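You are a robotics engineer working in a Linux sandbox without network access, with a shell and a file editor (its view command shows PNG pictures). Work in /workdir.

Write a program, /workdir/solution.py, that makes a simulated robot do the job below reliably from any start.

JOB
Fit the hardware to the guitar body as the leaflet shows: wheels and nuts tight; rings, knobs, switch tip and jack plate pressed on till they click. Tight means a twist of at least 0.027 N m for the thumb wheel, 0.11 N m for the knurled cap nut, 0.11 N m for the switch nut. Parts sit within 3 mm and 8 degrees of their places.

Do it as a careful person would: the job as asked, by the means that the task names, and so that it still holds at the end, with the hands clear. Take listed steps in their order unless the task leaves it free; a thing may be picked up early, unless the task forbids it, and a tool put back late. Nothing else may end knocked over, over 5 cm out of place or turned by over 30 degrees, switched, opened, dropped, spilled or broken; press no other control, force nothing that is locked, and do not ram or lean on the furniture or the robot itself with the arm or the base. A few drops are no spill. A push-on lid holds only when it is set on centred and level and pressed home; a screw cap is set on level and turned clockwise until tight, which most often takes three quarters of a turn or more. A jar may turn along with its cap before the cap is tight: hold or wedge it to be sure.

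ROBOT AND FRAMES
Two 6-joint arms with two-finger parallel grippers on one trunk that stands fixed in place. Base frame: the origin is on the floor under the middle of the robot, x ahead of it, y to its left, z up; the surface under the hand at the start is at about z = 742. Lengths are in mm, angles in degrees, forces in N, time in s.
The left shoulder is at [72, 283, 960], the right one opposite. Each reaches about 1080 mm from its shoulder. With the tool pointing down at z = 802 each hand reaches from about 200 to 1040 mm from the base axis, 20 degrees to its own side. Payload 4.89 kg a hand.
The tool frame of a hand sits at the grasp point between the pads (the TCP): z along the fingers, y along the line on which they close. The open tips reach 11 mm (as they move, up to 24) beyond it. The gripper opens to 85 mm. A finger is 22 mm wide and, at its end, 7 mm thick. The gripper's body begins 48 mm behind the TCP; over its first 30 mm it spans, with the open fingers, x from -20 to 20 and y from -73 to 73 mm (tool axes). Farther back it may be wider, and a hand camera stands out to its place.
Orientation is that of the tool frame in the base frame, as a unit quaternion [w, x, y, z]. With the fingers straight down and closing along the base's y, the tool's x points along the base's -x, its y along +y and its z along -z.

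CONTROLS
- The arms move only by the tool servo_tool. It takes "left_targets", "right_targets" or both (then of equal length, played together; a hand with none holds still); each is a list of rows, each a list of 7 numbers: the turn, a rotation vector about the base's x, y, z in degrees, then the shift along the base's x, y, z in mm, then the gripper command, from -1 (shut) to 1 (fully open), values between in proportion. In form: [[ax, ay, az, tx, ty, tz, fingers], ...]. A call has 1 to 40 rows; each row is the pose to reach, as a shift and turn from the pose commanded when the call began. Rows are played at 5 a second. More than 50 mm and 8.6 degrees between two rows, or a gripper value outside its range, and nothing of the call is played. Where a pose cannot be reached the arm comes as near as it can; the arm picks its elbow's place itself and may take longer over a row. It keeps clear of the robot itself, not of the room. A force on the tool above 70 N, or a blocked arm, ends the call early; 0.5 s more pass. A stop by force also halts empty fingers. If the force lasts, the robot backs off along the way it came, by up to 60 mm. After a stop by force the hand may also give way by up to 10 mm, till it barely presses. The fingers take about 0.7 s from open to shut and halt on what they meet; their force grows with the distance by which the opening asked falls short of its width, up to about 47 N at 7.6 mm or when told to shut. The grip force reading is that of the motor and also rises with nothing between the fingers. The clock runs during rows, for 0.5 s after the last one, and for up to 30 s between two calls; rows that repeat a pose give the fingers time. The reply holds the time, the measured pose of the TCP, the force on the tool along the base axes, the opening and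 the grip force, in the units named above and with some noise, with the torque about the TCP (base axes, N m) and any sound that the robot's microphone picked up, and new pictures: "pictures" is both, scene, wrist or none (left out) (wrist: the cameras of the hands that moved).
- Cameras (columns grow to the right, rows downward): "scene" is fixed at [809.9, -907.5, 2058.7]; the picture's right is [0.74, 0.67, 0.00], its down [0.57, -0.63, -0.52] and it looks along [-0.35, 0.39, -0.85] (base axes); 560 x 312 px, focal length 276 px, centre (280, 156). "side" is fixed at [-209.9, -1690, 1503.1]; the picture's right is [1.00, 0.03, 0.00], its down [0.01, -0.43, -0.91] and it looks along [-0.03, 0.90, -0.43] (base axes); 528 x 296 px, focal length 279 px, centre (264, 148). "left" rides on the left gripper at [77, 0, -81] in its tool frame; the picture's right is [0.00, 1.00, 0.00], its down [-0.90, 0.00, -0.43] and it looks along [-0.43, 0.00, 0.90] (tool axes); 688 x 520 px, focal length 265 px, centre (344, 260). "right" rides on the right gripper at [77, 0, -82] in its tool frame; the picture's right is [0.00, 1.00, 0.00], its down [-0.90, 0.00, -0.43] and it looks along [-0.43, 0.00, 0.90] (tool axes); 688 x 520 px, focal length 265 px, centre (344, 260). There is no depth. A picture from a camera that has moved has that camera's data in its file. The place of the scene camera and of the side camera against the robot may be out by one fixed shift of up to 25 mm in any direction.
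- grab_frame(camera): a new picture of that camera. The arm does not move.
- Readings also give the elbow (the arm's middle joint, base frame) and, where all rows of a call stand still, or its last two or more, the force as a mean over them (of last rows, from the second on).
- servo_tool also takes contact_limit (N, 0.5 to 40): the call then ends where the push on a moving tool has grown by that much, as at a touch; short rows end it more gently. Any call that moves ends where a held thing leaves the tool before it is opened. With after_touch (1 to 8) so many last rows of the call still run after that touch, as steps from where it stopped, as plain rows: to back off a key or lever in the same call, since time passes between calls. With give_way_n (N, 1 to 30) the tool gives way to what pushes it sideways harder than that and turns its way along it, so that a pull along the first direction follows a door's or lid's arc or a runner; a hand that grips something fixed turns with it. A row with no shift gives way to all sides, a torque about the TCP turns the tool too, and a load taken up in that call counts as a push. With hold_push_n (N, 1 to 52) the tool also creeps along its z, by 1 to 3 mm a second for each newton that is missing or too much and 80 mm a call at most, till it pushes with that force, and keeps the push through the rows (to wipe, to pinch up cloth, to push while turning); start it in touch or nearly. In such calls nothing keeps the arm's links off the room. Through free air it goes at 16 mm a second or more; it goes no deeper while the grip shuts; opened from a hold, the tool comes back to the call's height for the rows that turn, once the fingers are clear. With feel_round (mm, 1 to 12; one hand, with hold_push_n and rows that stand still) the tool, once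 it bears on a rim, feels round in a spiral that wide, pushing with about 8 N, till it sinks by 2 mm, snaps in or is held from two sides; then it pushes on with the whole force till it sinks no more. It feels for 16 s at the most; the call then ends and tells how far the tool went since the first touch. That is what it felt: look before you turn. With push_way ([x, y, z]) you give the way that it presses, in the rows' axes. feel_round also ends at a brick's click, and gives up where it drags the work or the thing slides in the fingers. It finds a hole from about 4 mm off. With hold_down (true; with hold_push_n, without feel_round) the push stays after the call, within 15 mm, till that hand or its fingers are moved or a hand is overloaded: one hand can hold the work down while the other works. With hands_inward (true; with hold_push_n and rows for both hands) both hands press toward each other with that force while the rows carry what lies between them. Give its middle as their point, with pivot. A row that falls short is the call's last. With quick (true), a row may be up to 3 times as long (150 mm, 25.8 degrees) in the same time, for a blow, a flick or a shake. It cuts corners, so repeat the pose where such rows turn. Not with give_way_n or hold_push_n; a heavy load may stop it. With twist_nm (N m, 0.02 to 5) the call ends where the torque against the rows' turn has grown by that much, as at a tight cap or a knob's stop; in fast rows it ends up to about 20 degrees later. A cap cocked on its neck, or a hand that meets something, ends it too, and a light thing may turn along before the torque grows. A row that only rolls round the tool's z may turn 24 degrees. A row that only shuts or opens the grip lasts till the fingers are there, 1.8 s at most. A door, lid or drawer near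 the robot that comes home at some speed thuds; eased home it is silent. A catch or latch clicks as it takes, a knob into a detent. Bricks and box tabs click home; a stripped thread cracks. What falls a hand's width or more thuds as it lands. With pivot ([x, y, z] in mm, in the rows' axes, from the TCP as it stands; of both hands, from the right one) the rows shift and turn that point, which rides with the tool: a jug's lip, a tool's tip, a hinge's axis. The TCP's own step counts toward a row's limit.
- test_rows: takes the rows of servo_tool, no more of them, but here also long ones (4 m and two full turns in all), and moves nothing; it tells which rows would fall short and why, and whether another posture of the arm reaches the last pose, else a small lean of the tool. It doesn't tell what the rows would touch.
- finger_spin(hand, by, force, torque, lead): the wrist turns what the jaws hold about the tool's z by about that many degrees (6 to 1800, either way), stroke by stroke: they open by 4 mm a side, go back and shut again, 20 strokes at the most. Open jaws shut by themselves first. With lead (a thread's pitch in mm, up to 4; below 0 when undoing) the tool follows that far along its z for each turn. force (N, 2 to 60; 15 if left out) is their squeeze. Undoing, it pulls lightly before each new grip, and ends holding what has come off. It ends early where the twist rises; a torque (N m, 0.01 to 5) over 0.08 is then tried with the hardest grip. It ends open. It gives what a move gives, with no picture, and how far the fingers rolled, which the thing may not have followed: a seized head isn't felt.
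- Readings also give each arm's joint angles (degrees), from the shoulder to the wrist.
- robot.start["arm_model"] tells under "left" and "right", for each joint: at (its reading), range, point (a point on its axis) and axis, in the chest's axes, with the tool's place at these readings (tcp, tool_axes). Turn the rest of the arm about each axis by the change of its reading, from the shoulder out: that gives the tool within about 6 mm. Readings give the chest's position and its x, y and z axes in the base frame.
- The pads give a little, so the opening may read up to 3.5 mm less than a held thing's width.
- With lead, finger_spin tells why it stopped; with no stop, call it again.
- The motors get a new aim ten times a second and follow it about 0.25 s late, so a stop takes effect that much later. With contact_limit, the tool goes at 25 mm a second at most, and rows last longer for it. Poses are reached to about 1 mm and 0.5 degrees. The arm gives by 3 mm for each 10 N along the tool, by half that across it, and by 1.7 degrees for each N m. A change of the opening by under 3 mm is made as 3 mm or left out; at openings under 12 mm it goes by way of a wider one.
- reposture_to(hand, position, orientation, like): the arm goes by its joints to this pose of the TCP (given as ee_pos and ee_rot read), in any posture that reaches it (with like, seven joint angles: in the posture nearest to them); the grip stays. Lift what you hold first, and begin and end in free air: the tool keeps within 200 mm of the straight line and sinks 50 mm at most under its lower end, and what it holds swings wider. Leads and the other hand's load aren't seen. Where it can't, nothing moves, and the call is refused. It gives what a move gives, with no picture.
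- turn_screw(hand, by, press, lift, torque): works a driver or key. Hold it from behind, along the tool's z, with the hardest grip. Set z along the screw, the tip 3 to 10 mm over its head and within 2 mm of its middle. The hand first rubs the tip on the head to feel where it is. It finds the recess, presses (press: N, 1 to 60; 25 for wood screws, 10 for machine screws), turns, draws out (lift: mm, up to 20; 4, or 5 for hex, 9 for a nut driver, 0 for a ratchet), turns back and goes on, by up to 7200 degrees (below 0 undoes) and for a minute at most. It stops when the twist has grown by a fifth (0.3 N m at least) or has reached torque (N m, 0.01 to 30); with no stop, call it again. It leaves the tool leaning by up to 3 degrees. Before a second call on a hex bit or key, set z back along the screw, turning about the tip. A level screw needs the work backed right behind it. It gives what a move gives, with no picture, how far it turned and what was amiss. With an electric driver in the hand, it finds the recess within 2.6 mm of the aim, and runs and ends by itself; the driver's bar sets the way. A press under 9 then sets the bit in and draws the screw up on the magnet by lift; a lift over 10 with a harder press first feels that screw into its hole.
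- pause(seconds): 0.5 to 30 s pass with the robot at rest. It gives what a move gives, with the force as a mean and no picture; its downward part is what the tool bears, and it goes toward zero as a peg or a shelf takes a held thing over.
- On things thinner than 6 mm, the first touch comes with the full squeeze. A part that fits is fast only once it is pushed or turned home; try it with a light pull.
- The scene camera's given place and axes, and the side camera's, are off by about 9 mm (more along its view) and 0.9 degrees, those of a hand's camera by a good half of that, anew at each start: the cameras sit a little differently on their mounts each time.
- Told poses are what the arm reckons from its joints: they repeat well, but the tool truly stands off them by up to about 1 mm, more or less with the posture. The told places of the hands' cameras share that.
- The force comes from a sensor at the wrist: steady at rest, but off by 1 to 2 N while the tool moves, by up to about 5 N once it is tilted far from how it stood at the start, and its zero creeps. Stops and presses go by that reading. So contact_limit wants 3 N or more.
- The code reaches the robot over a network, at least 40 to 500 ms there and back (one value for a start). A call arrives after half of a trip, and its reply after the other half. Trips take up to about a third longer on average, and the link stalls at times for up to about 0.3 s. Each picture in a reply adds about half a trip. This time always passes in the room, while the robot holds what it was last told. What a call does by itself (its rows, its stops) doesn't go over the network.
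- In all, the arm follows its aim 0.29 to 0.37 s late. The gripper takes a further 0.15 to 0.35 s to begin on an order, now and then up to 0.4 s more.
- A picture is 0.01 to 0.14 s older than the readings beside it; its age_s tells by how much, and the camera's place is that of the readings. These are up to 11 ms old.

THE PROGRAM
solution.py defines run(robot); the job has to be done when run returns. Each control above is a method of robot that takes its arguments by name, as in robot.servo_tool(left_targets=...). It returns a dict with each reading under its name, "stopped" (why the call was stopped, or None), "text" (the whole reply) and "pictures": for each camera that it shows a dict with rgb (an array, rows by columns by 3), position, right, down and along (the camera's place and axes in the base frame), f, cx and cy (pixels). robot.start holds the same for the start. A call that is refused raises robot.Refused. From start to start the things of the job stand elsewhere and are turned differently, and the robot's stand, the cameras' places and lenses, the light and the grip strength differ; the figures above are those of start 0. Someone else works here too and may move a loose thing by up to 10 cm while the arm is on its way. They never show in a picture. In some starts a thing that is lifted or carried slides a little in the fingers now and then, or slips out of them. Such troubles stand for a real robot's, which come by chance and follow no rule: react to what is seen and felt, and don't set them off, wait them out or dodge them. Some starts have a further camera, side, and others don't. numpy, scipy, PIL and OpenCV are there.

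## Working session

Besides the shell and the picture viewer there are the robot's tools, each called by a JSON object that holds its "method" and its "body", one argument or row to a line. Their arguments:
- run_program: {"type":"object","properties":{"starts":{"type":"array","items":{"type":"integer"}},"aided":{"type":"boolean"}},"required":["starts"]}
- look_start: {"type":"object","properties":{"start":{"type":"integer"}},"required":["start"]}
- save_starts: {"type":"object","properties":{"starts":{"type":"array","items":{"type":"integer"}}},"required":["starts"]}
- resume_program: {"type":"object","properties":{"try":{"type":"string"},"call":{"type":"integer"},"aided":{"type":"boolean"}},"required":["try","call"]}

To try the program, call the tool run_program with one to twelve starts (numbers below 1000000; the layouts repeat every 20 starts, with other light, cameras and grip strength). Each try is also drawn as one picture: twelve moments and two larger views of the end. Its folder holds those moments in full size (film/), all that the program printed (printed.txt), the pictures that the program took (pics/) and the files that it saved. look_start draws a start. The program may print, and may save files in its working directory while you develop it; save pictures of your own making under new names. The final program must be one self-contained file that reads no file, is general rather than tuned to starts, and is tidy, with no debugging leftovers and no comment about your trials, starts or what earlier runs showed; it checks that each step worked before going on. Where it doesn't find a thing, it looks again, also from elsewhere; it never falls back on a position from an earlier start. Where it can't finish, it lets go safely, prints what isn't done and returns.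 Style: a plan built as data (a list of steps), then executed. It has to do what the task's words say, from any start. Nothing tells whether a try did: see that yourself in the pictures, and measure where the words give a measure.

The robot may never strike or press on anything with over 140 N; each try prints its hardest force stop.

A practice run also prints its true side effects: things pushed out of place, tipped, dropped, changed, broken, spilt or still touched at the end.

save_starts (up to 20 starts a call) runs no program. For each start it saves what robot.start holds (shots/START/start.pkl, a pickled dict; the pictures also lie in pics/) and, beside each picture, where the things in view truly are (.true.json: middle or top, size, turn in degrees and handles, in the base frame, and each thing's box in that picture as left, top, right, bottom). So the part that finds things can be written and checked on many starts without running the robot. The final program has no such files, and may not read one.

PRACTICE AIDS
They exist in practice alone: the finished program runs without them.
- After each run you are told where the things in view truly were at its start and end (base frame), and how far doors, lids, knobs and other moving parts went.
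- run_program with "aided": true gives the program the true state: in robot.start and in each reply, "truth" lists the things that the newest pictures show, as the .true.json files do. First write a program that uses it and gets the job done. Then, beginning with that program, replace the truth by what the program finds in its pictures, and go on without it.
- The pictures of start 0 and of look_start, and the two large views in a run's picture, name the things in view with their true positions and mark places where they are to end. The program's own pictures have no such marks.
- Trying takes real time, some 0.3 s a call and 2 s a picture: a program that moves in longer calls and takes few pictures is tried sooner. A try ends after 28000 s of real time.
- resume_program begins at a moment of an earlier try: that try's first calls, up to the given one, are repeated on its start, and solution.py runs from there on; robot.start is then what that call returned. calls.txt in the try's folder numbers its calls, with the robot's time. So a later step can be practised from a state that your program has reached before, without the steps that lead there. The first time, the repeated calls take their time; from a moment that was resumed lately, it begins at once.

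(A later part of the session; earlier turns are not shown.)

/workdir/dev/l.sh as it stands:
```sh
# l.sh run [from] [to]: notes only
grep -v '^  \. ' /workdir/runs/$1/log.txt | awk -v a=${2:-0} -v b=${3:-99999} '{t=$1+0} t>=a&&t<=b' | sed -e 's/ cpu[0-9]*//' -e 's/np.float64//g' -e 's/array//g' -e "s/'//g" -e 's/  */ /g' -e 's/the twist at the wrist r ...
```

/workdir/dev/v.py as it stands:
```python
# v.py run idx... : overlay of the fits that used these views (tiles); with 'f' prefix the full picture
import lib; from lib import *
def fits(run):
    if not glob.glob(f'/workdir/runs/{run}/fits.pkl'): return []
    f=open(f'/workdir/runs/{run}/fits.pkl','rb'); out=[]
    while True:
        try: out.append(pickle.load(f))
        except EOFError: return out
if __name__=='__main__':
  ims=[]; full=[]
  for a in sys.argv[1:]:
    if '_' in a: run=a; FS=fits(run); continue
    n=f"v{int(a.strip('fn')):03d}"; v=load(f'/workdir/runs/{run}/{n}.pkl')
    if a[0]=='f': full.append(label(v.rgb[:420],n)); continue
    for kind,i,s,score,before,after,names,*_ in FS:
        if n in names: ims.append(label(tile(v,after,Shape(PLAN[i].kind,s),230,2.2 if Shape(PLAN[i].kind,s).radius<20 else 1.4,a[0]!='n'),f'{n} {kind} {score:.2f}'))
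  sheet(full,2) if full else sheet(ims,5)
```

View /tmp/a.png

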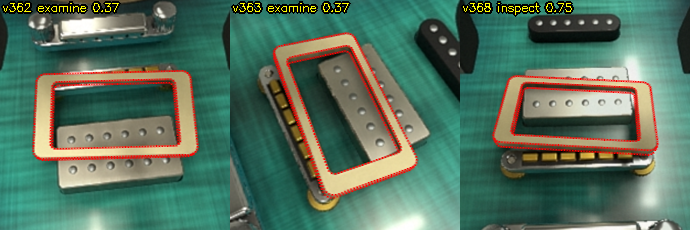

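```bash
cd /workdir; sh dev/l.sh 022_start816 1255 1560 200 | head -60; cat src/50_search.py
```

```text
1260s inspect wide ring [v101, v102] 0.80 d [-0.27 0.27 -0.06] lean 0.0
1268s took wide ring 48.4 48.559 1.472 True [-0.07 0.36 0.36] bite 3.593 lean 0 off 0
1275s TROUBLE the wide ring slipped out of the hand
1275s STEP wide ring
1281s inspect wide ring [v103, v104] 0.20 d [ 0.41 -0.6 -2.29] lean 0.0
1281s inspect wide ring [v103, v104] 0.10 d [0.74 0.3 1.47] lean 0.0
1281s inspect wide ring [v103, v104] 0.10 d [0.78 0.71 2.18] lean 0.0
1295s leads [((0.26), wide ring, ([ 43., -91., 62.])), ((0.26), wide ring, ([ 50., -90., 66.]))]
1316s examine wide ring [v108, v109, v110] 0.04 d [0. 0. 0.] lean 0.0
1316s others [((0.03), wide ring, 8), ((0.03), wide ring, 0), ((0.04), wide ring, 0), ((0.0), wide ring, 0)]
1338s leads []
1362s leads []
1385s leads []
1407s leads []
1428s leads []
1456s leads []
1480s leads []
1503s leads [((0.29), wide ring, ([-24., 158., 57.])), ((0.28), wide ring, ([-35., 159., 57.]))]
1518s examine wide ring [v149, v150, v151] 0.08 d [0. 0. 0.] lean 0.0
1518s others [((0.08), wide ring, 0), ((0.05), wide ring, 0), ((-0.01), wide ring, 0), ((-0.0), wide ring, 0)]
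1538s leads []
1538s TROUBLE the wide ring was not found
1538s STEP wide ring
1554s inspect wide ring [v157, v158] 0.19 d [ 0.35 -0.51 -2.18] lean 0.0
1554s inspect wide ring [v157, v158] 0.10 d [0.66 0.25 1.31] lean 0.0
1554s inspect wide ring [v157, v158] 0.11 d [0.63 0.65 2.56] lean 0.0


# ---------------------------------------------------------------- finding loose parts

RANDOM = np.random.default_rng(0)


class Shape(Solid):
    """A kind of part at its present size."""

    def __init__(self, kind, scale):
        super().__init__(kind.prisms, scale)
        self.kind, self.across, self.tips = kind, kind.across * scale, kind.tips * scale
        self.marks = kind.marks and Solid(kind.marks, scale, 0.8)
        self.dark_base = self.filled[0].high * kind.name.endswith('pickup')
        self.hull = np.vstack([prism.corners() for prism in self.filled[:3]])
        self.thickness = np.ptp(self.hull, axis=0).min()
        self.skin = np.array([(x, y, z) for prism in self.filled for x, y in prism.rim(1.5)[0]
                              for z in np.linspace(prism.low, prism.high, 5)])
        self.feet = 0.9 * (np.vstack([self.hull[::3], RANDOM.choice(self.skin, 30)]) - self.middle)
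        inside = RANDOM.uniform(self.hull.min(0), self.hull.max(0), (400, 3))
        self.core = inside[self.distance(inside) < -0.3][:24]

    def aspects(self):
        """Directions all round the part; for each some edge points and tangents, and the shades over its core."""
        height = np.linspace(-1, 1, 120)
        around = np.arange(120) * np.pi * (3 - np.sqrt(5))
        ways = np.c_[np.sqrt(1 - height ** 2)[:, None] * np.c_[np.cos(around), np.sin(around)], height]
        table, shades = [], []
        for way in ways:
            points, tangents, outline = self.edges(self.middle + 200 * way)
            share = np.cumsum((1 + outline) * np.where(points[:, 2] > self.dark_base - 0.3, 1, 0.3))
            chosen = np.searchsorted(share, (np.arange(64) + 0.5) / 64 * share[-1])
            table.append(np.vstack([points[chosen] - self.middle, self.core - self.middle, tangents[chosen]]))
            rays = self.core[:, None] + way * np.arange(self.radius, -0.5, -0.5)[:, None]
            surface = rays[np.arange(len(rays)), np.argmax(self.distance(rays) < 0.2, axis=1)]
            shades.append(np.where(surface[:, 2] > self.dark_base - 0.3, self.kind.shade, -1))
        return ways, np.array(table, np.float32).transpose(0, 2, 1).copy(), np.array(shades)

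    def likeness(self, views, relief, turns, middles, blur):
        """How well the views bear out the part at many poses, each a rotation and the place of its middle."""
        ways, table, shades = self.aspects
        total, weight = np.zeros((2, len(middles)))
        for view in views:
            seen = np.flatnonzero(sample(view.free, view.project(middles)) & ~relief.hides(middles + 3 * Z, view.eye))
            aspect = np.argmax(np.einsum('nij,ni->nj', turns[seen], view.eye - middles[seen]) @ ways.T, axis=1)
            local = (view.camera[:3, :3].T @ turns[seen]).astype(np.float32) @ table[aspect]
            local[:, :, :-64] += ((middles[seen] - view.eye) @ view.camera[:3, :3])[..., None]
            plane = local[:, :2, :-64] / np.maximum(local[:, 2:, :-64], 1)
            pixels = plane.transpose(0, 2, 1) * view.focal + view.centre.astype(np.float32)
            dx, dy = (local[:, :2, -64:] - plane[..., :64] * local[:, 2:, -64:]).transpose(1, 0, 2)
            field = sample(view.field(blur), pixels)
            doubled = np.array([dy * dy - dx * dx, -2 * dx * dy]) / (dx * dx + dy * dy + 1e-3)
            match = np.clip(field[:, :64, 0] * doubled[0] + field[:, :64, 1] * doubled[1], -0.2, 1)
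            one_sided = np.hypot(*np.mean((match - match.mean(1)[:, None]) * doubled, axis=2))
            shown = field[:, :64, 3].mean(1)
            right_shade = np.minimum(np.mean(shades[aspect] * field[:, 64:, 2], 1) - 0.5, 0.3 + 0.1 * self.kind.shade)
            total[seen] += match.mean(1) - 0.6 * one_sided + 0.25 * abs(self.kind.shade) * right_shade * shown
            weight[seen] += shown
        return total / (weight + 0.5)

    def search(self, views, relief, spots):
        """Poses in which the part may lie about the spots, with their likeness, the best first."""
        count = int(np.clip(len(spots) * 40, 4000, 80000))
        middles = spots[RANDOM.integers(len(spots), size=count)] + RANDOM.uniform(-3, 3, (count, 3))
        lies = np.c_[RANDOM.choice((0, *self.kind.rests), count), RANDOM.uniform(0, 360, count)]
        ground, normals = relief.footing(middles, RANDOM.random(count) < 0.5)
        props = np.clip(relief.height(middles, round(self.radius)) - ground, 0, 25) * (RANDOM.random(count) < 0.3)
        lies[:, 0] += RANDOM.uniform(-45, 45, count) * (props > 2)
        turns = (Rotation.from_rotvec(np.cross(Z, normals)) * Rotation.from_euler('yz', lies, degrees=True)).as_matrix()
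        middles[:, 2] = ground - np.min(np.einsum('nij,ni->nj', turns, normals) @ (self.hull - self.middle)[::3].T, 1)
        middles[:, 2] += props * RANDOM.random(count)
        scores = np.concatenate([self.likeness(views, relief, turns[k:k + 2000], middles[k:k + 2000], 3.5)
                                 for k in range(0, count, 2000)])
        for keep, blur, step in ((150, 3.5, 2.5), (80, 2, 1.8), (60, 2, 1.4), (40, 2, 1), (30, 1, 0.8), (20, 1, 0.5)):
            chosen = self.distinct(turns, middles, scores, keep)
            turns, middles = turns[chosen], middles[chosen]
            for _ in range(2):
                moves, spins = RANDOM.normal(0, step, (2, len(chosen), 24, 3)) * (np.arange(24) > 0)[:, None]
                turns = Rotation.from_rotvec(spins.reshape(-1, 3) / 22).as_matrix() @ np.repeat(turns, 24, 0)
                middles = (middles[:, None] + moves).reshape(-1, 3)
                scores = self.likeness(views, relief, turns, middles, blur) - self.unrest(relief, turns, middles)
                best = scores.reshape(-1, 24).argmax(1) + 24 * np.arange(len(chosen))
                turns, middles, scores = turns[best], middles[best], scores[best]
        return [(scores[k], pose(turns[k], middles[k]) @ shift(*-self.middle))
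                for k in self.distinct(turns, middles, scores, 6)]

    def unrest(self, relief, turns, middles):
        """A penalty for poses in which the part would sink in, float, or lean where there is nothing to lean on."""
        corners = middles[:, None] + self.feet @ turns.transpose(0, 2, 1)
        ground, below = relief.ground(corners), relief.height(corners, 4)
        below = np.where(below < corners[..., 2] + 8, below, ground)
        sunk = np.max(ground - corners[..., 2], axis=1) - 1
        afloat = np.min(corners[..., 2] - below, axis=1) - 3
        leans = np.degrees(np.arccos(np.clip(turns[:, 2, 2], -1, 1)))
        askew = np.abs(leans[:, None] - self.kind.rests).min(1)
        unpropped = (np.ptp(below, axis=1) < 2) * (askew - 6)
        return (0.01, 0.01, 0.002, 0.005) @ np.maximum([sunk, afloat, askew, unpropped], 0)

    def distinct(self, turns, middles, scores, count):
        """The indices of the best poses, leaving out those that are much like a better one."""
        order, chosen = np.argsort(-scores)[:3000], []
        while len(order) and len(chosen) < count:
            chosen.append(order[0])
            agreement = np.sum(turns[order] * turns[order[0]], axis=1)
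            alike = (length(middles[order] - middles[order[0]]) < 6) & (agreement[:, 2] > 0.93)
            order = order[~(alike & ((np.abs(agreement[:, 1]) > 0.96) | (self.kind.turns == 0)))]
        return chosen

    def score(self, views, relief, frame):
        likeness = self.likeness(views, relief, frame[None, :3, :3], apply(frame, [self.middle]), 1)[0]
        return likeness + 0.35 * self.marks_show(views, relief, frame) - 0.5 * self.twin_shows(views, frame)

    def moved(self, frame, move=(0, 0, 0), spin=(0, 0, 0)):
        """The pose moved, and turned about the part's middle."""
        return nudged(frame @ shift(*self.middle), move, spin) @ shift(*-self.middle)

    def squared(self, frame):
        """The nearest pose in which the part is upright, on its side or on its head."""
        askew = lean(frame) - 90 * round(lean(frame) / 90)
        return self.moved(frame, spin=askew * unit(np.cross(frame[:3, 2], Z)))

    def polish(self, views, relief, frame):
        """The nearest pose that fits the views' edges; it is level, or on its side, if it is nearly so."""
        for reaches in ((3, 2, 2, 1.5), (1.5, 1, 1, 0.8)):
            square = self.squared(frame)
            frame, tilt = (square, 0.01) if length(apply(square - frame, self.hull)).max() < 2.5 else (frame, 6)
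            values, _ = align(self, views, lambda values, view: self.moved(frame, values[:3], values[3:]),
                              (2, 2, 2, tilt, tilt, 4), reaches, relief=relief)
            frame = self.moved(frame, values[:3], values[3:])
        return frame

    def marks_show(self, views, relief, frame):
        """How clearly the marks on the part's top, or the dark bore in its foot, show with the part at that pose."""
        lengthwise, crosswise = [], []
        for view in views if self.marks else []:
            face, middle = apply(frame, [self.marks.middle, self.middle])
            points, tangents = in_sight(self.marks, frame, view, relief)
            if angle(view.eye - face, face - middle) < 75 and len(points):
                pixels, _, _, support = view.seek(apply(frame, points), tangents @ frame[:3, :3].T, 1)
                inner, outer = (np.median(sample(view.smooth, pixels + way * (pixels - view.project(face))))
                                for way in (-0.5, 0.4))
                support = support * (self.marks.middle[2] > 0 or inner < outer - 10) - 0.2
                lengthwise += list(support[np.abs(tangents[:, 1]) > 0.7])
                crosswise += list(support[np.abs(tangents[:, 1]) < 0.7])
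        return min(sum(supports) / (len(supports) + 10) for supports in (lengthwise, crosswise))

    def twin_shows(self, views, frame):
        """Whether what lies at that pose has the shade of the part's twin: black for white, or white for black."""
        ways, _, shades = self.aspects
        lightness = []
        for view in views if self.kind in TWINS else []:
            is_own = shades[np.argmax(ways @ (apply(inverse(frame), view.eye) - self.middle))] == self.kind.shade
            lightness += list(sample(view.field(1), view.project(apply(frame, self.core[is_own])))[:, 2])
        return self.kind.shade * sum(lightness) < -0.3 * len(lightness)

    def readings(self, views, relief, point):
        """The poses in which close views may show the part at the point, each with its score."""
        frames = [frame for _, frame in self.search(views, relief, point + RANDOM.normal(0, 6, (250, 3)))[:4]]
        if self.marks:
            frames += [self.moved(frames[0], spin=roll * frames[0][:3, 1]) for roll in (90, -90, 180)]
            frames.append(frames[-1] @ shift(z=-self.dark_base))
        for frame in (self.polish(views, relief, frame) for frame in frames):
            unrest = self.unrest(relief, frame[None, :3, :3], apply(frame, [self.middle]))[0]
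            yield self.score(views, relief, frame) - unrest, frame
```

```bash
cd /workdir; cat src/40_view.py src/55_relief.py
```

```text
# ---------------------------------------------------------------- pictures

EDGE_CONTRAST, FAINT_CONTRAST = 12, 5


class View:
    """A picture with the place of its camera."""

    def __init__(self, picture, arm=None):
        axes = np.transpose([picture['right'], picture['down'], picture['along']])
        self.told = pose(Rotation.from_matrix(axes).as_matrix(), picture['position'])
        self.focal, self.centre = picture['f'], np.array([picture['cx'], picture['cy']]) - 0.5
        self.rgb = np.asarray(picture['rgb'], np.uint8)
        self.arm = arm
        self.hand = [apply(arm.tool, piece) for piece in hand_pieces(arm.width)] if arm else []
        self.remount(arm.mount if arm else np.eye(4))
        note('view', self, picture)  # dev

    def remount(self, mount, margin=3):
        """Corrects the camera's place, and marks which pixels the gripper leaves free."""
        self.camera = self.told @ mount
        self.eye = self.camera[:3, 3]
        free = np.pad(np.ones(np.subtract(self.rgb.shape[:2], 2), np.uint8), 1)
        for piece in self.hand:
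            self.paint(free, piece, 0)
        self.free = cv2.erode(free, np.ones((2 * margin + 1,) * 2, np.uint8))
        self.overlook([])

    def overlook(self, things):
        """Leaves open to a search only those free pixels that show none of these known things."""
        known = np.zeros_like(self.free)
        for corners in things:
            if np.min((corners - self.eye) @ self.camera[:3, 2]) > 5:
                self.paint(known, corners, 1)
        self.open, self.fields = self.free & ~cv2.dilate(known, np.ones((5, 5), np.uint8)), {}

    def project(self, points):
        local = (points - self.eye) @ self.camera[:3, :3]
        return local[..., :2] * (self.focal / np.maximum(local[..., 2:], 1)) + self.centre

    def paint(self, image, corners, value):
        cv2.fillConvexPoly(image, cv2.convexHull(np.rint(self.project(corners)).astype(np.int32)), value)

    def smooth(self):
        """The picture with its grain evened out and its dark tones spread."""
        return 16 * np.sqrt(cv2.GaussianBlur(self.rgb.astype(np.float32), (0, 0), 0.7) + 12)

    def field(self, blur):
        """For each pixel: the doubled direction of the edges near it (two layers), its lightness, and if it is open."""
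        if blur not in self.fields:
            self.fields.clear()
            directions = cv2.GaussianBlur(self.ridges * self.open[..., None], (0, 0), blur) * (3.8 * blur)
            lightness = np.clip((cv2.cvtColor(self.rgb, cv2.COLOR_RGB2GRAY) - np.float32(95)) / 35, -1, 1)
            self.fields[blur] = np.dstack([directions, lightness, self.open]) * self.open[..., None]
        return self.fields[blur]

    def ridges(self):
        """The picture's edges, one pixel thin, as vectors at twice the angle of their normals."""
        dx, dy = (cv2.Sobel(self.smooth, -1, *order, scale=1 / 8) for order in ((1, 0), (0, 1)))
        doubled = np.dstack([np.sum(dx * dx - dy * dy, 2), np.sum(2 * dx * dy, 2)])
        power = length(doubled)
        normal = np.arctan2(doubled[..., 1], doubled[..., 0]) / 2
        pixels = np.dstack(np.indices(power.shape, np.float32)[::-1])
        beside = [cv2.remap(power, pixels + way * np.dstack([np.cos(normal), np.sin(normal)]), None, cv2.INTER_LINEAR)
                  for way in (1, -1)]
        crest = (power >= np.maximum(*beside)) * self.free
        return doubled * (crest / (power + FAINT_CONTRAST ** 2))[..., None]

    def seek(self, points, tangents, reach):
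        """Looks across the model's edges for edges in the picture, about that many pixels far.

        Gives each point's pixel, the direction across, the offset found, and how well it is borne out.
        """
        pixels = self.project(points)
        along = unit(self.project(points + 0.1 * tangents) - pixels)
        across = along[:, ::-1] * (-1, 1)
        steps = np.arange(-np.ceil(2.5 * reach) - 1, np.ceil(2.5 * reach) + 1.1, 0.5)
        lines = pixels[:, None] + across[:, None] * steps[:, None]
        profile = sum(sample(self.smooth, lines + k * along[:, None]) for k in (-0.8, 0.8)) / 2
        slope = length(profile[:, 2:] - profile[:, :-2])
        before, here, after = slope[:, :-2], slope[:, 1:-1], slope[:, 2:]
        peak = (here > before) & (here >= after)
        offsets = steps[2:-2] + peak * 0.25 * (before - after) / np.minimum(before + after - 2 * here, -1e-6)
        weights = peak * here ** 2 / (here ** 2 + EDGE_CONTRAST ** 2) * np.exp(-0.5 * (offsets / reach) ** 2)
        total = weights.sum(1)
        return pixels, across, (weights * offsets).sum(1) / np.maximum(total, 1e-9), weights.max(1)


def sample(image, pixels, how=cv2.INTER_LINEAR):
    """The image's values at the pixels (column, row), zero outside."""
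    flat = np.asarray(pixels, np.float32).reshape(-1, 2)
    padded = np.zeros((len(flat) // 256 + 1, 256, 2), np.float32)
    padded.reshape(-1, 2)[:len(flat)] = flat
    values = cv2.remap(image, padded, None, how).reshape(-1, *image.shape[2:])
    return values[:len(flat)].reshape(*np.shape(pixels)[:-1], *image.shape[2:])


def grid(xs, ys, z):
    """Points on a level plane; rows run along y and columns along x."""
    return np.stack(np.broadcast_arrays(xs[None], ys[:, None], z), axis=-1)


def spot_body(views, around, reach, cell, yaws, scales):
    """Matches the body's outline to the blue-green in the views: its likeness, pose and seeming scale."""
    points = grid(*(np.arange(-reach, reach, cell) + around[k] for k in (0, 1)), around[2])
    votes, seen = 0, 0
    for view in views:
        red, green, blue = cv2.split(cv2.blur(view.rgb, (3, 3)).astype(np.float32))
        teal = (np.minimum(green, blue) - red) / (np.minimum(green, blue) + red + 15)
        pixels = view.project(points)
        votes += sample(np.clip((teal - 0.1) * 10, -1, 1) * view.free, pixels)
        seen += sample(view.free, pixels)
    votes /= np.maximum(seen, 1)
    half = int(230 / cell)
    found = []
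    for yaw, scale in itertools.product(yaws, scales):
        outline, *holes = [np.rint(apply(turn(Z * yaw), loop)[:, :2] * scale / cell + half).astype(np.int32)
                           for loop in body_loops()]
        shape = cv2.fillPoly(np.zeros((2 * half + 1,) * 2, np.float32), [outline, *holes], 1)
        band = np.ones((2 * round(15 / cell) + 1,) * 2, np.uint8)
        pattern = 2 * shape - cv2.dilate(shape, band) - 0.7 * cv2.erode(shape, band)
        _, likeness, _, (column, row) = cv2.minMaxLoc(cv2.filter2D(votes, -1, pattern / np.abs(pattern).sum()))
        found.append((likeness, shift(*points[row, column]) @ turn(Z * yaw), scale))
    return max(found, key=lambda match: match[0])


def in_sight(model, frame, view, relief):
    """The model's edge points and tangents that the view shows with the model at that pose."""
    points, tangents, _ = model.edges(apply(np.linalg.inv(frame), view.eye))
    shown = sample(view.free, view.project(apply(frame, points)), cv2.INTER_NEAREST) > 0
    if relief:
        shown &= ~relief.hides(apply(frame, points), view.eye)
    return points[shown], tangents[shown]


def align(model, views, placing, spread, reaches, values=None, relief=None):
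    """Lays the model's edges on those in the views, seeking them ever more narrowly.

    placing(values, view) is the model's pose for some values, and spread tells how far each may lie from zero.
    Gives the best values, and for each view how well each of its edge points is borne out.
    """
    values = np.zeros(len(spread)) if values is None else values
    for count, reach in enumerate(reaches):
        if count % 4 == 0:
            sights = [in_sight(model, placing(values, view), view, relief) for view in views]
        stiffness = np.diag(np.asarray(spread, float) ** -2)
        pull = -stiffness @ values
        supports = []
        for view, (points, tangents) in zip(views, sights):
            frame = placing(values, view)
            pixels, across, offsets, support = view.seek(apply(frame, points), tangents @ frame[:3, :3].T, reach)
            moved = [view.project(apply(placing(values + step, view), points)) for step in 1e-4 * np.eye(len(values))]
            slopes = np.sum((moved - pixels) * across, axis=2) / 1e-4
            weights = support / (support + 0.3) / (2 * reach ** 2)
            stiffness += (slopes * weights) @ slopes.T
            pull += (slopes * weights) @ offsets
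            supports.append(support)
        values = values + np.linalg.solve(stiffness, pull)
    return values, supports


class Relief:
    """The heights of the bench and of the things on it, each given by its corners, on a grid of 1 mm."""

    def __init__(self, board, body, scale, things):
        self.frame = shift(350, 650) @ inverse(board)
        self.floor = np.full((1300, 800), board[2, 3] + BOARD.low * scale, np.float32)
        self.raise_to(self.floor, [apply(board, BOARD.corners() * scale)])
        loops = [self.cells(apply(body, loop * scale)) for loop in body_loops()]
        cv2.fillPoly(self.floor, [loops[0][:-59]], body[2, 3] + CAVITIES[0].low * scale)
        cv2.fillPoly(self.floor, loops, body[2, 3])
        self.above_parts = body[2, 3] + 35
        self.widened = {0: self.floor.copy()}
        self.raise_to(self.widened[0], things)

    def raise_to(self, heights, things):
        for corners in sorted(things, key=lambda corners: corners[:, 2].max()):
            cv2.fillConvexPoly(heights, cv2.convexHull(self.cells(corners)), corners[:, 2].max())

    def cells(self, points):
        return np.rint(points @ self.frame[:2, :3].T + self.frame[:2, 3]).astype(np.int32)

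    def read(self, heights, points):
        cells = self.cells(points)
        return heights[np.clip(cells[..., 1], 0, 1299), np.clip(cells[..., 0], 0, 799)]

    def ground(self, points):
        """The height of the table, board or body under each point."""
        return self.read(self.floor, points)

    def footing(self, points, astride):
        """The height and normal of what a part would lie on; where astride, it leans across steps."""
        around = np.array([self.ground(points + 14 * way) for way in (X, Y, -X, -Y)])
        slopes = np.clip((around[2:] - around[:2]).T / 34, -0.6, 0.6) * astride[:, None]
        heights = np.where(astride, (around.min(0) + around.max(0)) / 2, self.ground(points))
        return heights, unit(np.c_[slopes, np.ones(len(points))])

    def height(self, points, margin=0):
        """The greatest height within the margin round each point."""
        if margin not in self.widened:
            form = cv2.MORPH_ELLIPSE if margin < 8 else cv2.MORPH_RECT
            self.widened[margin] = cv2.dilate(self.widened[0], cv2.getStructuringElement(form, (2 * margin + 1,) * 2))
        return self.read(self.widened[margin], points)

    def clearance(self, points, margin):
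        return np.min(points[..., 2] - self.height(points, margin), axis=-1)

    def room(self, points, margin, berth):
        """How far the points could sink and keep the margin, and from tall things the wider berth."""
        high = points[:, 2] > self.above_parts
        return np.min(points[:, 2] - np.where(high, self.height(points, berth), self.height(points, margin)))

    def hides(self, points, eye):
        steps = np.array([0.03, 0.06, 0.1, 0.15, 0.2, 0.27, 0.4, 0.6])[:, None]
        return self.clearance(points[:, None] + steps * (eye - points)[:, None], 0) < 0
```

```bash
cd /workdir; cat dev/t25.py; cat dev/t15.py; cat dev/lib.py | head -60; cat dev/hook.py; sh dev/l.sh 022_start816 2560 2640 200 | head
```

```text
# real bench at a logged inspect
from v import *
def real_bench(run,name):
    st=pickle.load(open(f'/workdir/runs/{run}/start.pkl','rb')); b=Bench(FakeRobot(st))
    b.body,b.board,b.scale,parts,mounts=pickle.load(open(f'/workdir/runs/{run}/{name}.pkl','rb'))['state']
    sh={k.kind.name:Shape(k.kind,b.scale) for k in PLAN}; b.parts=[Part(k,sh[k.kind.name],b.home(k)) for k in PLAN]
    for p,q in zip(b.parts,parts): p.pose,p.last_seen,p.fitted=q
    b.workers=[a for a in b.arms if a.side in mounts]
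    for kind,i,s,score,before,after,names,body,board in fits(run):
        if name in names: p=b.parts[i]; p.put(after); b.board=board; return b,p
if __name__=='__main__':
    b,p=real_bench(*sys.argv[1:3]); arm=b.nearest_worker(p.last_seen); R=b.relief(p); S=p.shape
    print(apply(inverse(b.board),p.last_seen),p.last_seen,b.scale,arm.span,arm.hand,arm.wrist)
    out=[]
    for (cost,tips),sway in itertools.product(grips(p),(0,12,-12,24,-24)):
        w=np.ptp(S.hull@tips[:3,1]); T=p.pose@tips@turn(X*sway)@shift(z=-tip_depth(w))
        if abs(apply(inverse(tips),S.middle)[0])>1 or apply(inverse(tips),S.middle)[2]>0: continue
        J=arm.posture(T)[0]; P=[apply(T,hand_points(round(w+9))),*(J[:,None]+arm.WRIST_JOINTS)]
        if arm.slack(T)>-25: out.append(f'w{w:.0f} s{sway} l{angle(T[:3,2],-Z):.0f} roll{arm.posture(T)[1]:.0f} slack{arm.slack(T):.0f} '+' '.join(f'{R.room(q,1,8):.0f}' for q in P))
    print(*sorted(out),sep='\n')
# replay examine on the collected cases (args: half index, name filters); prints the wrong ones
from t11 import *
C=pickle.load(open('cases.pkl','rb')); k=int(sys.argv[1]); out=[]; t0=time.time(); n=0
C=[c for j,c in enumerate(C) if (any(a in PLAN[c[1]].kind.name for a in sys.argv[2:]) if sys.argv[2:] else c[3]['tilt'] or int(c[2][0][1:])>42 or j%4==0)]
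for run,i,names,t,score,after in C[k::2]:
    b=bench_at(run,names); p=b.parts[i]; n+=1
    examine(b,np.array(t['centre'])+RANDOM.normal(0,2,3),*[9]*(examine.__code__.co_argcount-2)); q,sc,F=N['examine'][:3]; e=length(t['centre']-apply(F,q.shape.middle))
    dl=min(abs(lean(F)-t['tilt']),abs(180-lean(F)-t['tilt']) if q.name.split()[-1] in('ring','washer','wheel') or q.name=='switch nut' else 999)
    if e>2.7 or dl>6 or sc<.42 or q.name!=p.name: out.append(f'{run[9:]}{names[0]} {p.name} {sc:.2f} e{e:.0f} l{lean(F):.0f}/{t["tilt"]}')
print(n,f'{time.time()-t0:.0f}s',*out,sep=' | ')
import glob,pickle,sys,time
sys.path.insert(0,'/workdir/dev')
def note(*a,**k): pass
for _f in sorted(glob.glob('/workdir/src/*.py')): exec(compile(open(_f).read(),_f,'exec'))
np.set_printoptions(precision=2,suppress=True,linewidth=160)
class FakeRobot:
    def __init__(s,start): s.start=start
def sheet(ims,cols,f='/tmp/a.png'):
    rows=[np.hstack(ims[i:i+cols]) for i in range(0,len(ims),cols)]; W=max(r.shape[1] for r in rows)
    cv2.imwrite(f,np.vstack([np.pad(r,((0,0),(0,W-r.shape[1]),(0,0))) for r in rows])[...,::-1])
class FakeArm:
    def __init__(s,d): s.__dict__.update(d)
def load(f,mounts=None):
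    d=pickle.load(open(f,'rb')); p=d['picture']; p['rgb']=cv2.imdecode(p['png'],1); a=d['arm'] and FakeArm(d['arm'])
    if a and mounts: a.mount=mounts.get(a.side,a.mount)
    v=View(p,a); v.tag,v.truth,v.name,v.file=d['tag'],d['truth'],f.split('/')[-1][:-4],f; return v
def loadrun(run,tags=None,mounts=None):
    fs=sorted(glob.glob(f'/workdir/runs/{run}/v*.pkl'))
    return [load(f,mounts) for f in fs if tags is None or pickle.load(open(f,'rb'))['tag'].startswith(tags)]
def label(im,t):
    im=np.ascontiguousarray(im); cv2.putText(im,str(t),(2,11),0,.38,(0,0,0),3); cv2.putText(im,str(t),(2,11),0,.38,(255,255,0)); return im
def calruns(tags,pat='01[12]_*'):
    for f in sorted(glob.glob(f'/workdir/runs/{pat}/cal.pkl')):
        body,s,m=pickle.load(open(f,'rb')); r=f.split('/')[-2]
        yield r,body,s,[v for v in loadrun(r,tags,m) if v.arm and v.arm.side in m]
def tile(v,F,S,size=200,pad=1.4,draw=True,gamma=1):
    P,T,o=S.edges(apply(inverse(F),v.eye))[:3]; uv=v.project(apply(F,P))
    c=(uv.min(0)+uv.max(0))/2; k=size/(np.ptp(uv,axis=0).max()*pad)
    M=-np.array([[k,0,size/2-k*c[0]],[0,k,size/2-k*c[1]]]); M[:,2]+=size
    im=(255*(cv2.warpAffine(v.rgb,M,(size,size),flags=cv2.INTER_CUBIC)/255.)**gamma).astype(np.uint8)
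    for q in (uv@M[:,:2].T+M[:,2]) if draw else []: cv2.circle(im,(int(q[0]*16),int(q[1]*16)),6,(255,0,0),-1,cv2.LINE_AA,4)
    return im


import ctypes; ctypes.CDLL('libc.so.6').mallopt(-3, 1 << 19)
import pickle as _pickle, time as _time
np.set_printoptions(precision=2, suppress=True, linewidth=200)
_LOG = open('log.txt', 'w'); _S = dict(views=0, calls=0, t=0.0, tag='', truth=[])
def note(kind, *a):
    if kind == 'read':
        arm, r = a; _S['t'] = r['time_s']
        extra = [l for l in r['text'].split('\n') if not l.startswith(('left_', 'right_', 'chest', 'time_s', 'left joints', 'right joints', 'truth', 'stops so far'))]
        print(f"  . {r['time_s']:.1f} {arm.side[0]}", arm.tool[:3, 3], turn_between(FINGERS_DOWN, arm.tool).round(1), 'F', arm.force, 'M', arm.moment, 'w', arm.width, r[arm.side + '_grip_force'], ' '.join(extra)[:300], file=_LOG, flush=True)
    elif kind == 'view':
        v, p = a; v.name = f"v{_S['views']:03d}"; _S['views'] += 1
        d = {k: x for k, x in p.items() if k != 'rgb'}; d['png'] = cv2.imencode('.png', v.rgb, [cv2.IMWRITE_PNG_COMPRESSION, 1])[1]
        _pickle.dump(dict(picture=d, tag=_S['tag'], state='bench' in _S and (_S['bench'].body, _S['bench'].board, _S['bench'].scale, [(p.pose, p.last_seen, p.fitted) for p in _S['bench'].parts], {a.side: a.mount for a in _S['bench'].workers}), truth=_S['truth'], arm=v.arm and dict(side=v.arm.side, tool=v.arm.tool, width=v.arm.width, mount=v.arm.mount)), open(v.name + '.pkl', 'wb'))
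        print('  .', v.name, 'call', _S['calls'], file=_LOG, flush=True)
    elif kind in ('inspect', 'examine', 'hold'):
        part, score, before, after, views, *more = a
        c = apply(after, part.shape.middle); ts = sorted(_S['truth'], key=lambda t: length(np.array(t.get('centre', (0, 0, 0))) - c))[:1]
        print(f"{_S['t']:.0f}s cpu{_time.process_time():.0f}", kind, part.name, [v.name for v in views], f'{score:.2f} d', (after - before)[:3, 3], f'lean {lean(after):.1f}', *more, *[(t['name'], t['centre'] - c.round(1), t['tilt']) for t in ts], file=_LOG, flush=True)
        _pickle.dump((kind, PLAN.index(part.step), _S['bench'].scale, score, before, after, [v.name for v in views], _S['bench'].body, _S['bench'].board), open('fits.pkl', 'ab'))
    else:
        print(f"{_S['t']:.0f}s cpu{_time.process_time():.0f}", kind, *[round(float(x), 3) if isinstance(x, (float, np.floating)) else x for x in a], file=_LOG, flush=True)
class _Robot:
    def __init__(s, r): s._r = r
    def __getattr__(s, k):
        f = getattr(s._r, k)
        if k in ('start', 'Refused'): return f
        def g(**kw):
            _S['calls'] += 1
            o = f(**kw)
            if k == 'grab_frame': _S['truth'] = o.get('truth') or []
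            return o
        return g
_init = Bench.__init__
def _init2(s, r): _init(s, r); _S['bench'] = s
Bench.__init__ = _init2
_run = run
def run(robot):
    _pickle.dump({k: v for k, v in robot.start.items() if k != 'pictures'}, open('start.pkl', 'wb'))
    import sys, io; out, sys.stdout = sys.stdout, io.StringIO()
    try: _run(_Robot(robot))
    finally: said, sys.stdout = sys.stdout.getvalue().splitlines(), out; print(len(said) - 1, 'troubles;', *[l[:90] for l in said if not l.startswith('Trying')])
    import resource; note('end', 'rss', resource.getrusage(0).ru_maxrss // 1000, 'views', _S['views'], 'calls', _S['calls'])
2573s leads []
2595s leads [((0.3), wide ring, ([-1., 60., 60.])), ((0.26), wide ring, ([ 39., -98., 57.]))]
2615s examine wide ring [v362, v363, v364] 0.37 d [0. 0. 0.] lean 9.6
2615s others [((0.37), wide ring, 10), ((0.15), wide ring, 0), ((0.07), wide ring, 21), ((0.12), wide ring, 17)]
2634s examine wide ring [v365, v366, v367] 0.13 d [0. 0. 0.] lean 11.9
2634s others [((0.13), wide ring, 12), ((0.02), wide ring, 16), ((0.04), wide ring, 0), ((0.02), wide ring, 0)]
```

```bash
cd /workdir; cat src/80_fit.py src/90_plan.py
```

```text
# ---------------------------------------------------------------- handling the parts

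SCREWING_ROLL = -75
ATTEMPTS = 14


def take(bench, part, grasp):
    """Closes the hand on the part."""
    arm = grasp.arm
    part.tried.append(grasp.tool)
    arm.fingers = grasp.opening
    bench.travel(arm, grasp.tool @ shift(z=-30), 8)
    arm.follow([grasp.tool], 2.5, rest=2, contact_limit=5)
    if length((arm.tool - grasp.tool)[:3, 3]) > 3:
        raise Trouble(f'the hand met something on its way down to the {part.name}')
    short = (inverse(arm.tool) @ grasp.tool)[:3, 3]
    arm.set_fingers(SHUT)
    note('took', part.name, arm.width, grasp.width, grasp.cost, grasp.direct, short, 'bite', grasp.bite, 'lean', round(angle(grasp.tool[:3, 2], -Z)), 'off', round(overhang(part.shape, grasp.hold)))  # dev
    part.pose = None
    if not -2.5 < arm.width - grasp.width < (2.5 if grasp.direct else 5):
        part.lose()
        raise Trouble(f'the hand did not get hold of the {part.name}')
    arm.part, arm.hold = part, nudged(grasp.hold, short * (1, 0, 1))
    ease(arm)


def lift(arm):
    """Lifts the held part clear, unless something hangs on it."""
    part, start = arm.part, arm.aim
    if arm.move_by(15 * Z, stride=3, rest=2, contact_limit=9) or arm.force[2] < -5:
        arm.follow([start], 2)
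        let_go(arm)
        raise Trouble(f'the {part.name} did not come up by itself')


def ease(arm):
    """Takes the push off the hand."""
    for _ in range(3):
        if arm.force[2] > 4:
            arm.move_by(0.33 * arm.force[2] * Z, stride=8, rest=1)


def let_go(arm, is_sure=True):
    """Opens the fingers a little, notes where their part then is, if that is sure, and draws the hand back."""
    ease(arm)
    if arm.part:
        arm.part.put(arm.tool @ arm.hold, is_sure)
    arm.part = None
    if arm.fingers == SHUT:
        arm.set_fingers(arm.width + 7)
    arm.follow([arm.aim @ shift(z=-25)], 8)


def set_down(bench, arm):
    """Sets the held part down on a free spot, more upright than it lay."""
    tool = best_spot(bench, arm)
    lift(arm)
    unturned = pose(arm.aim[:3, :3], tool[:3, 3] + 25 * Z)
    if arm.slack(unturned) > 25 and hand_room(bench.relief(), arm, unturned, (arm.width,), 8) > -20:
        bench.travel(arm, unturned, 8)
    bench.travel(arm, nudged(tool, 15 * Z), 8)
    arm.follow([nudged(tool, -Z)], 1.5, contact_limit=3)
    arm.move_by(1.5 * Z)
    let_go(arm, lean(arm.tool @ arm.hold) < 3)


def slide(bench, part):
    """Slides the part, with the fingertips on its top, to where it can be taken."""
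    arm, tool, track = choose_slide(bench, part)
    bench.travel(arm, nudged(tool, 25 * Z), 8)
    arm.set_fingers(SHUT)
    arm.follow([nudged(tool, -5 * Z)], 1.5, contact_limit=4)
    arm.push_down(5)
    start, bend, goal = arm.tool, track[len(track) // 2], track[-1]
    arm.follow([nudged(arm.aim, bend), nudged(arm.aim, goal)], 5, rest=2, hold_push_n=5, push_way=[0, 0, -1])
    note('slid', part.name, (arm.tool - start)[:3, 3], track[-1], arm.force, arm.stopped)  # dev
    part.put(nudged(part.pose, (arm.tool - start)[:3, 3] * (1, 1, 0)))
    arm.move_by(25 * Z, stride=4)


def size_up(bench, part):
    """Looks closely at the part with the hand that suits it best, and chooses the grasp."""
    grasp = choose_grasp(bench, part, bench.workers)
    arm = grasp.arm if grasp else bench.nearest_worker(part.last_seen)
    views = close_views(bench, arm, part.last_seen, arm.posture(grasp.tool)[1] if grasp else 45)
    follow_board(bench, views)
    if not confirm(bench, part, views):
        part.lose()
        raise Trouble(f'the {part.name} is not where it was')
    grasp = choose_grasp(bench, part, [arm])
    return grasp if grasp and grasp.bite > 4 else choose_grasp(bench, part, [arm], MANY_LEANINGS)


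def check_hold(arm, view):
    """Corrects the part's pose in the hand if it has slid between the pads."""
    shape = arm.part.shape

    def slid(values):
        return shape.moved(arm.hold, (values[0], 0, values[1]), values[2] * Y)

    values, _ = align(shape, [view], lambda values, _: arm.tool @ slid(values), (1.5, 1.5, 4),
                      (4, 3, 3, 2, 2, 1.5, 1, 1))
    before, after = (view.project(apply(arm.tool @ hold, shape.hull)) for hold in (arm.hold, slid(values)))
    note('hold', arm.part, _[0].mean(), arm.tool @ arm.hold, arm.tool @ slid(values), [view], values, length(after - before).mean().round(1))  # dev
    if length(after - before).mean() > 2:
        arm.hold = slid(values)


def foot_height(bench, frame):
    """How high a part's foot is above the body's top, at scale 1."""
    return (inverse(bench.body) @ frame)[2, 3] / bench.scale


def insert(bench, arm):
    """Brings the held part over its place, lets it down onto it, and lets go."""
    part, step = arm.part, arm.part.step
    turned = placing(bench, bench.relief(), arm, part, arm.hold)

    def tool(height):
        return bench.place(step, height) @ turned @ inverse(arm.hold)

    def foot():
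        return foot_height(bench, arm.tool @ arm.hold)

    if turned is None:
        raise Trouble(f'the {part.name} sits badly in the hand')
    lift(arm)
    bench.travel(arm, tool(step.meets + 9), 8)
    view = arm.look()
    follow_body(bench, [view])
    check_hold(arm, view)
    room = hand_room(bench.relief(), arm, tool(step.seat), (arm.width, arm.width + 7), 0)
    lowest = step.seat + max(0.8 - room, -1)
    arm.follow([tool(step.meets + 3)], 3, rest=2, contact_limit=5)
    note('over', (inverse(tool(step.meets + 3)) @ arm.tool)[:3, 3])  # dev
    arm.follow([tool(lowest)], 1.5, contact_limit=4)
    note('down', foot(), step.meets, step.rests, lowest)  # dev
    for force in (7, 9):
        if foot() > max(step.rests, lowest) + 2:
            arm.push_down(force)
            note('pushed', foot())  # dev
    if foot() > step.meets - 1.5 > step.rests:
        arm.push_down(8, feel_round=3)
        note('felt', foot(), (inverse(tool(0)) @ arm.tool)[:2, 3], arm.stopped)  # dev
    if foot() > max(step.rests, lowest) + 3.5 and (step.finish != 'press' or foot() > step.meets - 1.5):
        raise Trouble(f'the {part.name} did not go onto its place')
    for force in (12, 18, 24):
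        if step.finish == 'press' and room > 0.5 and overhang(part.shape, arm.hold) < 4 and not bench.has_clicked():
            arm.push_down(force)
            note('press', force, foot(), arm.heard)  # dev
    let_go(arm)


def square_hold(part):
    """The part's pose in a hand that has it upright and by its middle."""
    return shift(z=tip_depth(part.shape.across)) @ inverse(pose(np.c_[Y, X, -Z], part.shape.tips * Z))


def reach_over(bench, arm, part, opening):
    """Brings the empty hand over the part on its place; gives the hand's pose with the TCP on the body's top there."""
    step, hold = part.step, square_hold(part)
    turned = placing(bench, bench.relief(part), arm, part, hold)
    if turned is None:
        raise Trouble(f'the {arm.side} hand does not reach the place of the {part.name}')
    bench.travel(arm, bench.place(step, foot_height(bench, part.pose) + 25) @ turned @ inverse(hold), 4)
    follow_body(bench, [arm.look()])
    arm.set_fingers(opening)
    return bench.place(step, 0) @ turned @ pose(hold[:3, :3].T)


def lay(bench, arm, part):
    """A part that only lies on its place needs nothing more."""


def press(bench, arm, part):
    """Presses on the part's top with the fingertips, ever harder, until it has clicked."""
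    if bench.has_clicked():
        return
    opening = part.shape.across - 8
    top = part.shape.hull[:, 2].max() + tip_depth(opening)
    tool = nudged(reach_over(bench, arm, part, opening), Z * (part.step.seat * bench.scale + top))
    arm.follow([nudged(tool, -5 * Z)], 1.5, contact_limit=4)
    for force in (12, 22, 32, 42, 52):
        if not bench.has_clicked():
            arm.push_down(force)
            note('press top', force, (inverse(tool) @ arm.tool)[:3, 3], arm.heard)  # dev
    ease(arm)
    arm.set_fingers(arm.width + 5)
    arm.move_by(25 * Z, stride=8)
    if not bench.has_clicked():
        raise Trouble(f'the {part.name} did not click')


def screw(bench, arm, part):
    """Runs the part down its thread until the twist shows, twice over, that it is tight.

    The fingers stay as low as they will be at the end, so that they have the most of the part between them.
    """
    step, shape, was_tight = part.step, part.shape, False
    opening, height = shape.across + 8, step.seat * bench.scale + shape.tips + tip_depth(shape.across)
    tool = nudged(reach_over(bench, arm, part, opening), height * Z)
    for _ in range(10):
        arm.follow([pose(frame[:3, :3], tool[:3, 3]) for frame in arm.turning(arm.aim, tool, 1)], 2.5, contact_limit=6)
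        rolled, tight = arm.spin(150 if was_tight else 600, 1.6 * step.twist)
        note('spin', rolled, tight, arm.width - shape.across, (inverse(tool) @ arm.tool)[:3, 3], arm.stopped, arm.heard)  # dev
        if arm.width < shape.across + 3:
            arm.set_fingers(opening)
            break
        if tight and was_tight and rolled < 60:
            return let_go(arm)
        was_tight = tight
    part.lose()
    raise Trouble(f'the {part.name} did not come tight')


FINISHES = {'lay': lay, 'press': press, 'screw': screw}


def is_on_place(bench, part):
    """Whether the part is so far on its place that it only needs finishing."""
    step = part.step
    beside, above, askew = bench.misfit(part)
    highest = {'lay': 3, 'press': step.meets - step.seat - 1.5, 'screw': step.meets - step.seat + 3}[step.finish]
    return beside < 3 and above < highest and askew < (6 if step.finish == 'lay' else 15)


def check_seat(bench, arm, part):
    """Looks whether the part sits on its place, and whether those that lie loose next to it still do."""
    views = close_views(bench, arm, part.last_seen, arm.posture(arm.aim)[1])
    follow_body(bench, views)
    loose = [other for other in bench.parts if other.fitted and other.step.finish == 'lay'
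             and part.step.finish == 'press' and length(np.subtract(other.step.place, part.step.place)) < 62]
    for each in [part] + loose:
        each.put(bench.place(each.step, each.step.seat + 1))
        each.fitted = confirm(bench, each, views) and np.all(np.less(bench.misfit(each), (3, 3, 7)))
        note('misfit', each.name, each.fitted, *(bench.misfit(each) if each.pose is not None else []))  # dev
    for each in [part] + loose:
        if not each.fitted:
            raise Trouble(f'the {each.name} does not sit on its place')


def attempt(bench, part):
    """One go at a step: it ends with the part fitted, or set down where it is easier to take."""
    if part.pose is None:
        hunt(bench, part)
    grasp = None if is_on_place(bench, part) else size_up(bench, part)
    arm = grasp.arm if grasp else bench.nearest_worker(part.last_seen)
    if not is_on_place(bench, part):
        if not grasp:
            return slide(bench, part)
        take(bench, part, grasp)
        if not grasp.direct:
            return set_down(bench, arm)
        insert(bench, arm)
    FINISHES[part.step.finish](bench, arm, part)
    check_seat(bench, arm, part)


def unload(bench, arm):
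    """Sets down what the hand holds: on a free spot or, failing that, on whatever is under it."""
    with contextlib.suppress(Trouble, bench.robot.Refused):
        set_down(bench, arm)
    if arm.part:
        arm.move_by((bench.board[2, 3] - arm.aim[2, 3]) * Z, stride=1.5, contact_limit=4)
        let_go(arm, is_sure=False)


def recover(bench):
    """Frees the hands after a trouble, and sets down what they still hold."""
    for arm in bench.workers:
        ease(arm)
        if arm.part:
            unload(bench, arm)
        elif hand_room(bench.relief(), arm, arm.aim, (OPEN,), 8) < 20:
            let_go(arm)


def fit(bench, part):
    """Has one more go at a step, unless it has had enough."""
    for arm in bench.arms if part.attempts == 0 else []:
        arm.heard = ''
    part.attempts += 1
    if part.attempts > ATTEMPTS:
        raise Trouble(f'the {part.name} could not be fitted')
    try:
        recover(bench)
        note('STEP', part.name)  # dev
        attempt(bench, part)
    except (Trouble, bench.robot.Refused) as trouble:
        print(f'Trying again: {trouble}.')
        note('TROUBLE', trouble)  # dev


def withdraw(bench, arm):
    """Takes the hand out of the way."""
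    try:
        bench.park(arm)
    except (Trouble, bench.robot.Refused):
        arm.move_by(80 * Z)


# ---------------------------------------------------------------- the plan

# home:  where on the board the part is kept; place: where on the body it goes
# meets, rests, seat: the height of its foot as it meets its place, as far as it sinks by itself, and at home
# twist: how many N m make it tight
Step = namedtuple('Step', 'kind home place meets rests seat finish twist', defaults=[0])

PLAN = [
    Step(TAILPIECE, (-117.4, 310), (0, 137), 18, 3.5, 3.5, 'lay'),
    Step(WHEEL, (-125, -250), POSTS[1], 16.6, 5, 2.2, 'screw', 0.027),
    Step(WHEEL, (-125, -315), POSTS[0], 16.6, 5, 2.2, 'screw', 0.027),
    Step(BRIDGE, (-65.4, 310), (0, 95), 16.6, 7.2, 7.2, 'lay'),
    Step(CAP_NUT, (-60, -250), STUDS[1], 18, 17.5, 10.1, 'screw', 0.11),
    Step(CAP_NUT, (-60, -315), STUDS[0], 18, 17.5, 10.1, 'screw', 0.11),
    Step(SILVER_PICKUP, (6, 250), (0, 48), 0, -16, -16, 'lay'),
    Step(BLACK_PICKUP, (75, 250), (0, -12), 0, -16, -16, 'lay'),
    Step(WHITE_PICKUP, (135, 250), (0, -66), 0, -16, -16, 'lay'),
    Step(WIDE_RING, (6.5, 372.6), (0, 48), 10, 2, 0, 'press'),
    Step(NARROW_RING, (75.3, 372.6), (0, -12), 10, 2, 0, 'press'),
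    Step(NARROW_RING, (135.3, 372.6), (0, -66), 10, 2, 0, 'press'),
    Step(JACK_PLATE, (70, -380), (-86, 157), 0, -9, -14.5, 'press'),
    Step(WASHER, (-125, -380), SWITCH, 22.2, 0, 0, 'lay'),
    Step(SWITCH_NUT, (-60, -380), SWITCH, 22.2, 8.2, 1.6, 'screw', 0.11),
    Step(SWITCH_TIP, (5, -380), SWITCH, 22.2, 20, 14.5, 'press'),
    Step(CREAM_KNOB, (70, -250), OUTER_POTS[0], 14.1, 5, 3, 'press'),
    Step(CREAM_KNOB, (70, -315), OUTER_POTS[1], 14.1, 5, 3, 'press'),
    Step(BLACK_KNOB, (5, -250), INNER_POTS[0], 14.1, 5, 3, 'press'),
    Step(BLACK_KNOB, (5, -315), INNER_POTS[1], 14.1, 5, 3, 'press'),
]


def take_stock(bench):
    """Lists the parts, and looks for those that tend to lie about."""
    shapes = {kind.name: Shape(kind, bench.scale) for kind, *_ in PLAN}
    bench.parts = [Part(step, shapes[step.kind.name], bench.home(step)) for step in PLAN]
    for part in bench.parts:
        if part.step.kind is JACK_PLATE:
            confirm(bench, part, close_views(bench, bench.nearest_worker(part.last_seen), part.last_seen, 45))
        if part.pose is None:
            hunt(bench, part, nearby=False)


def run(robot):
    bench = Bench(robot)
    try:
        find_body(bench)
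        take_stock(bench)
        while waiting := [part for part in bench.parts if not part.fitted]:
            fit(bench, waiting[0])
    except (Trouble, robot.Refused) as trouble:
        print(f'Stopped: {trouble}.')
        with contextlib.suppress(Trouble, robot.Refused):
            recover(bench)
    for arm in bench.arms:
        withdraw(bench, arm)
    undone = [step.kind.name for step, part in itertools.zip_longest(PLAN, bench.parts) if not (part and part.fitted)]
    print('Not fitted: ' + ', '.join(undone) if undone else 'All parts are fitted.')
```

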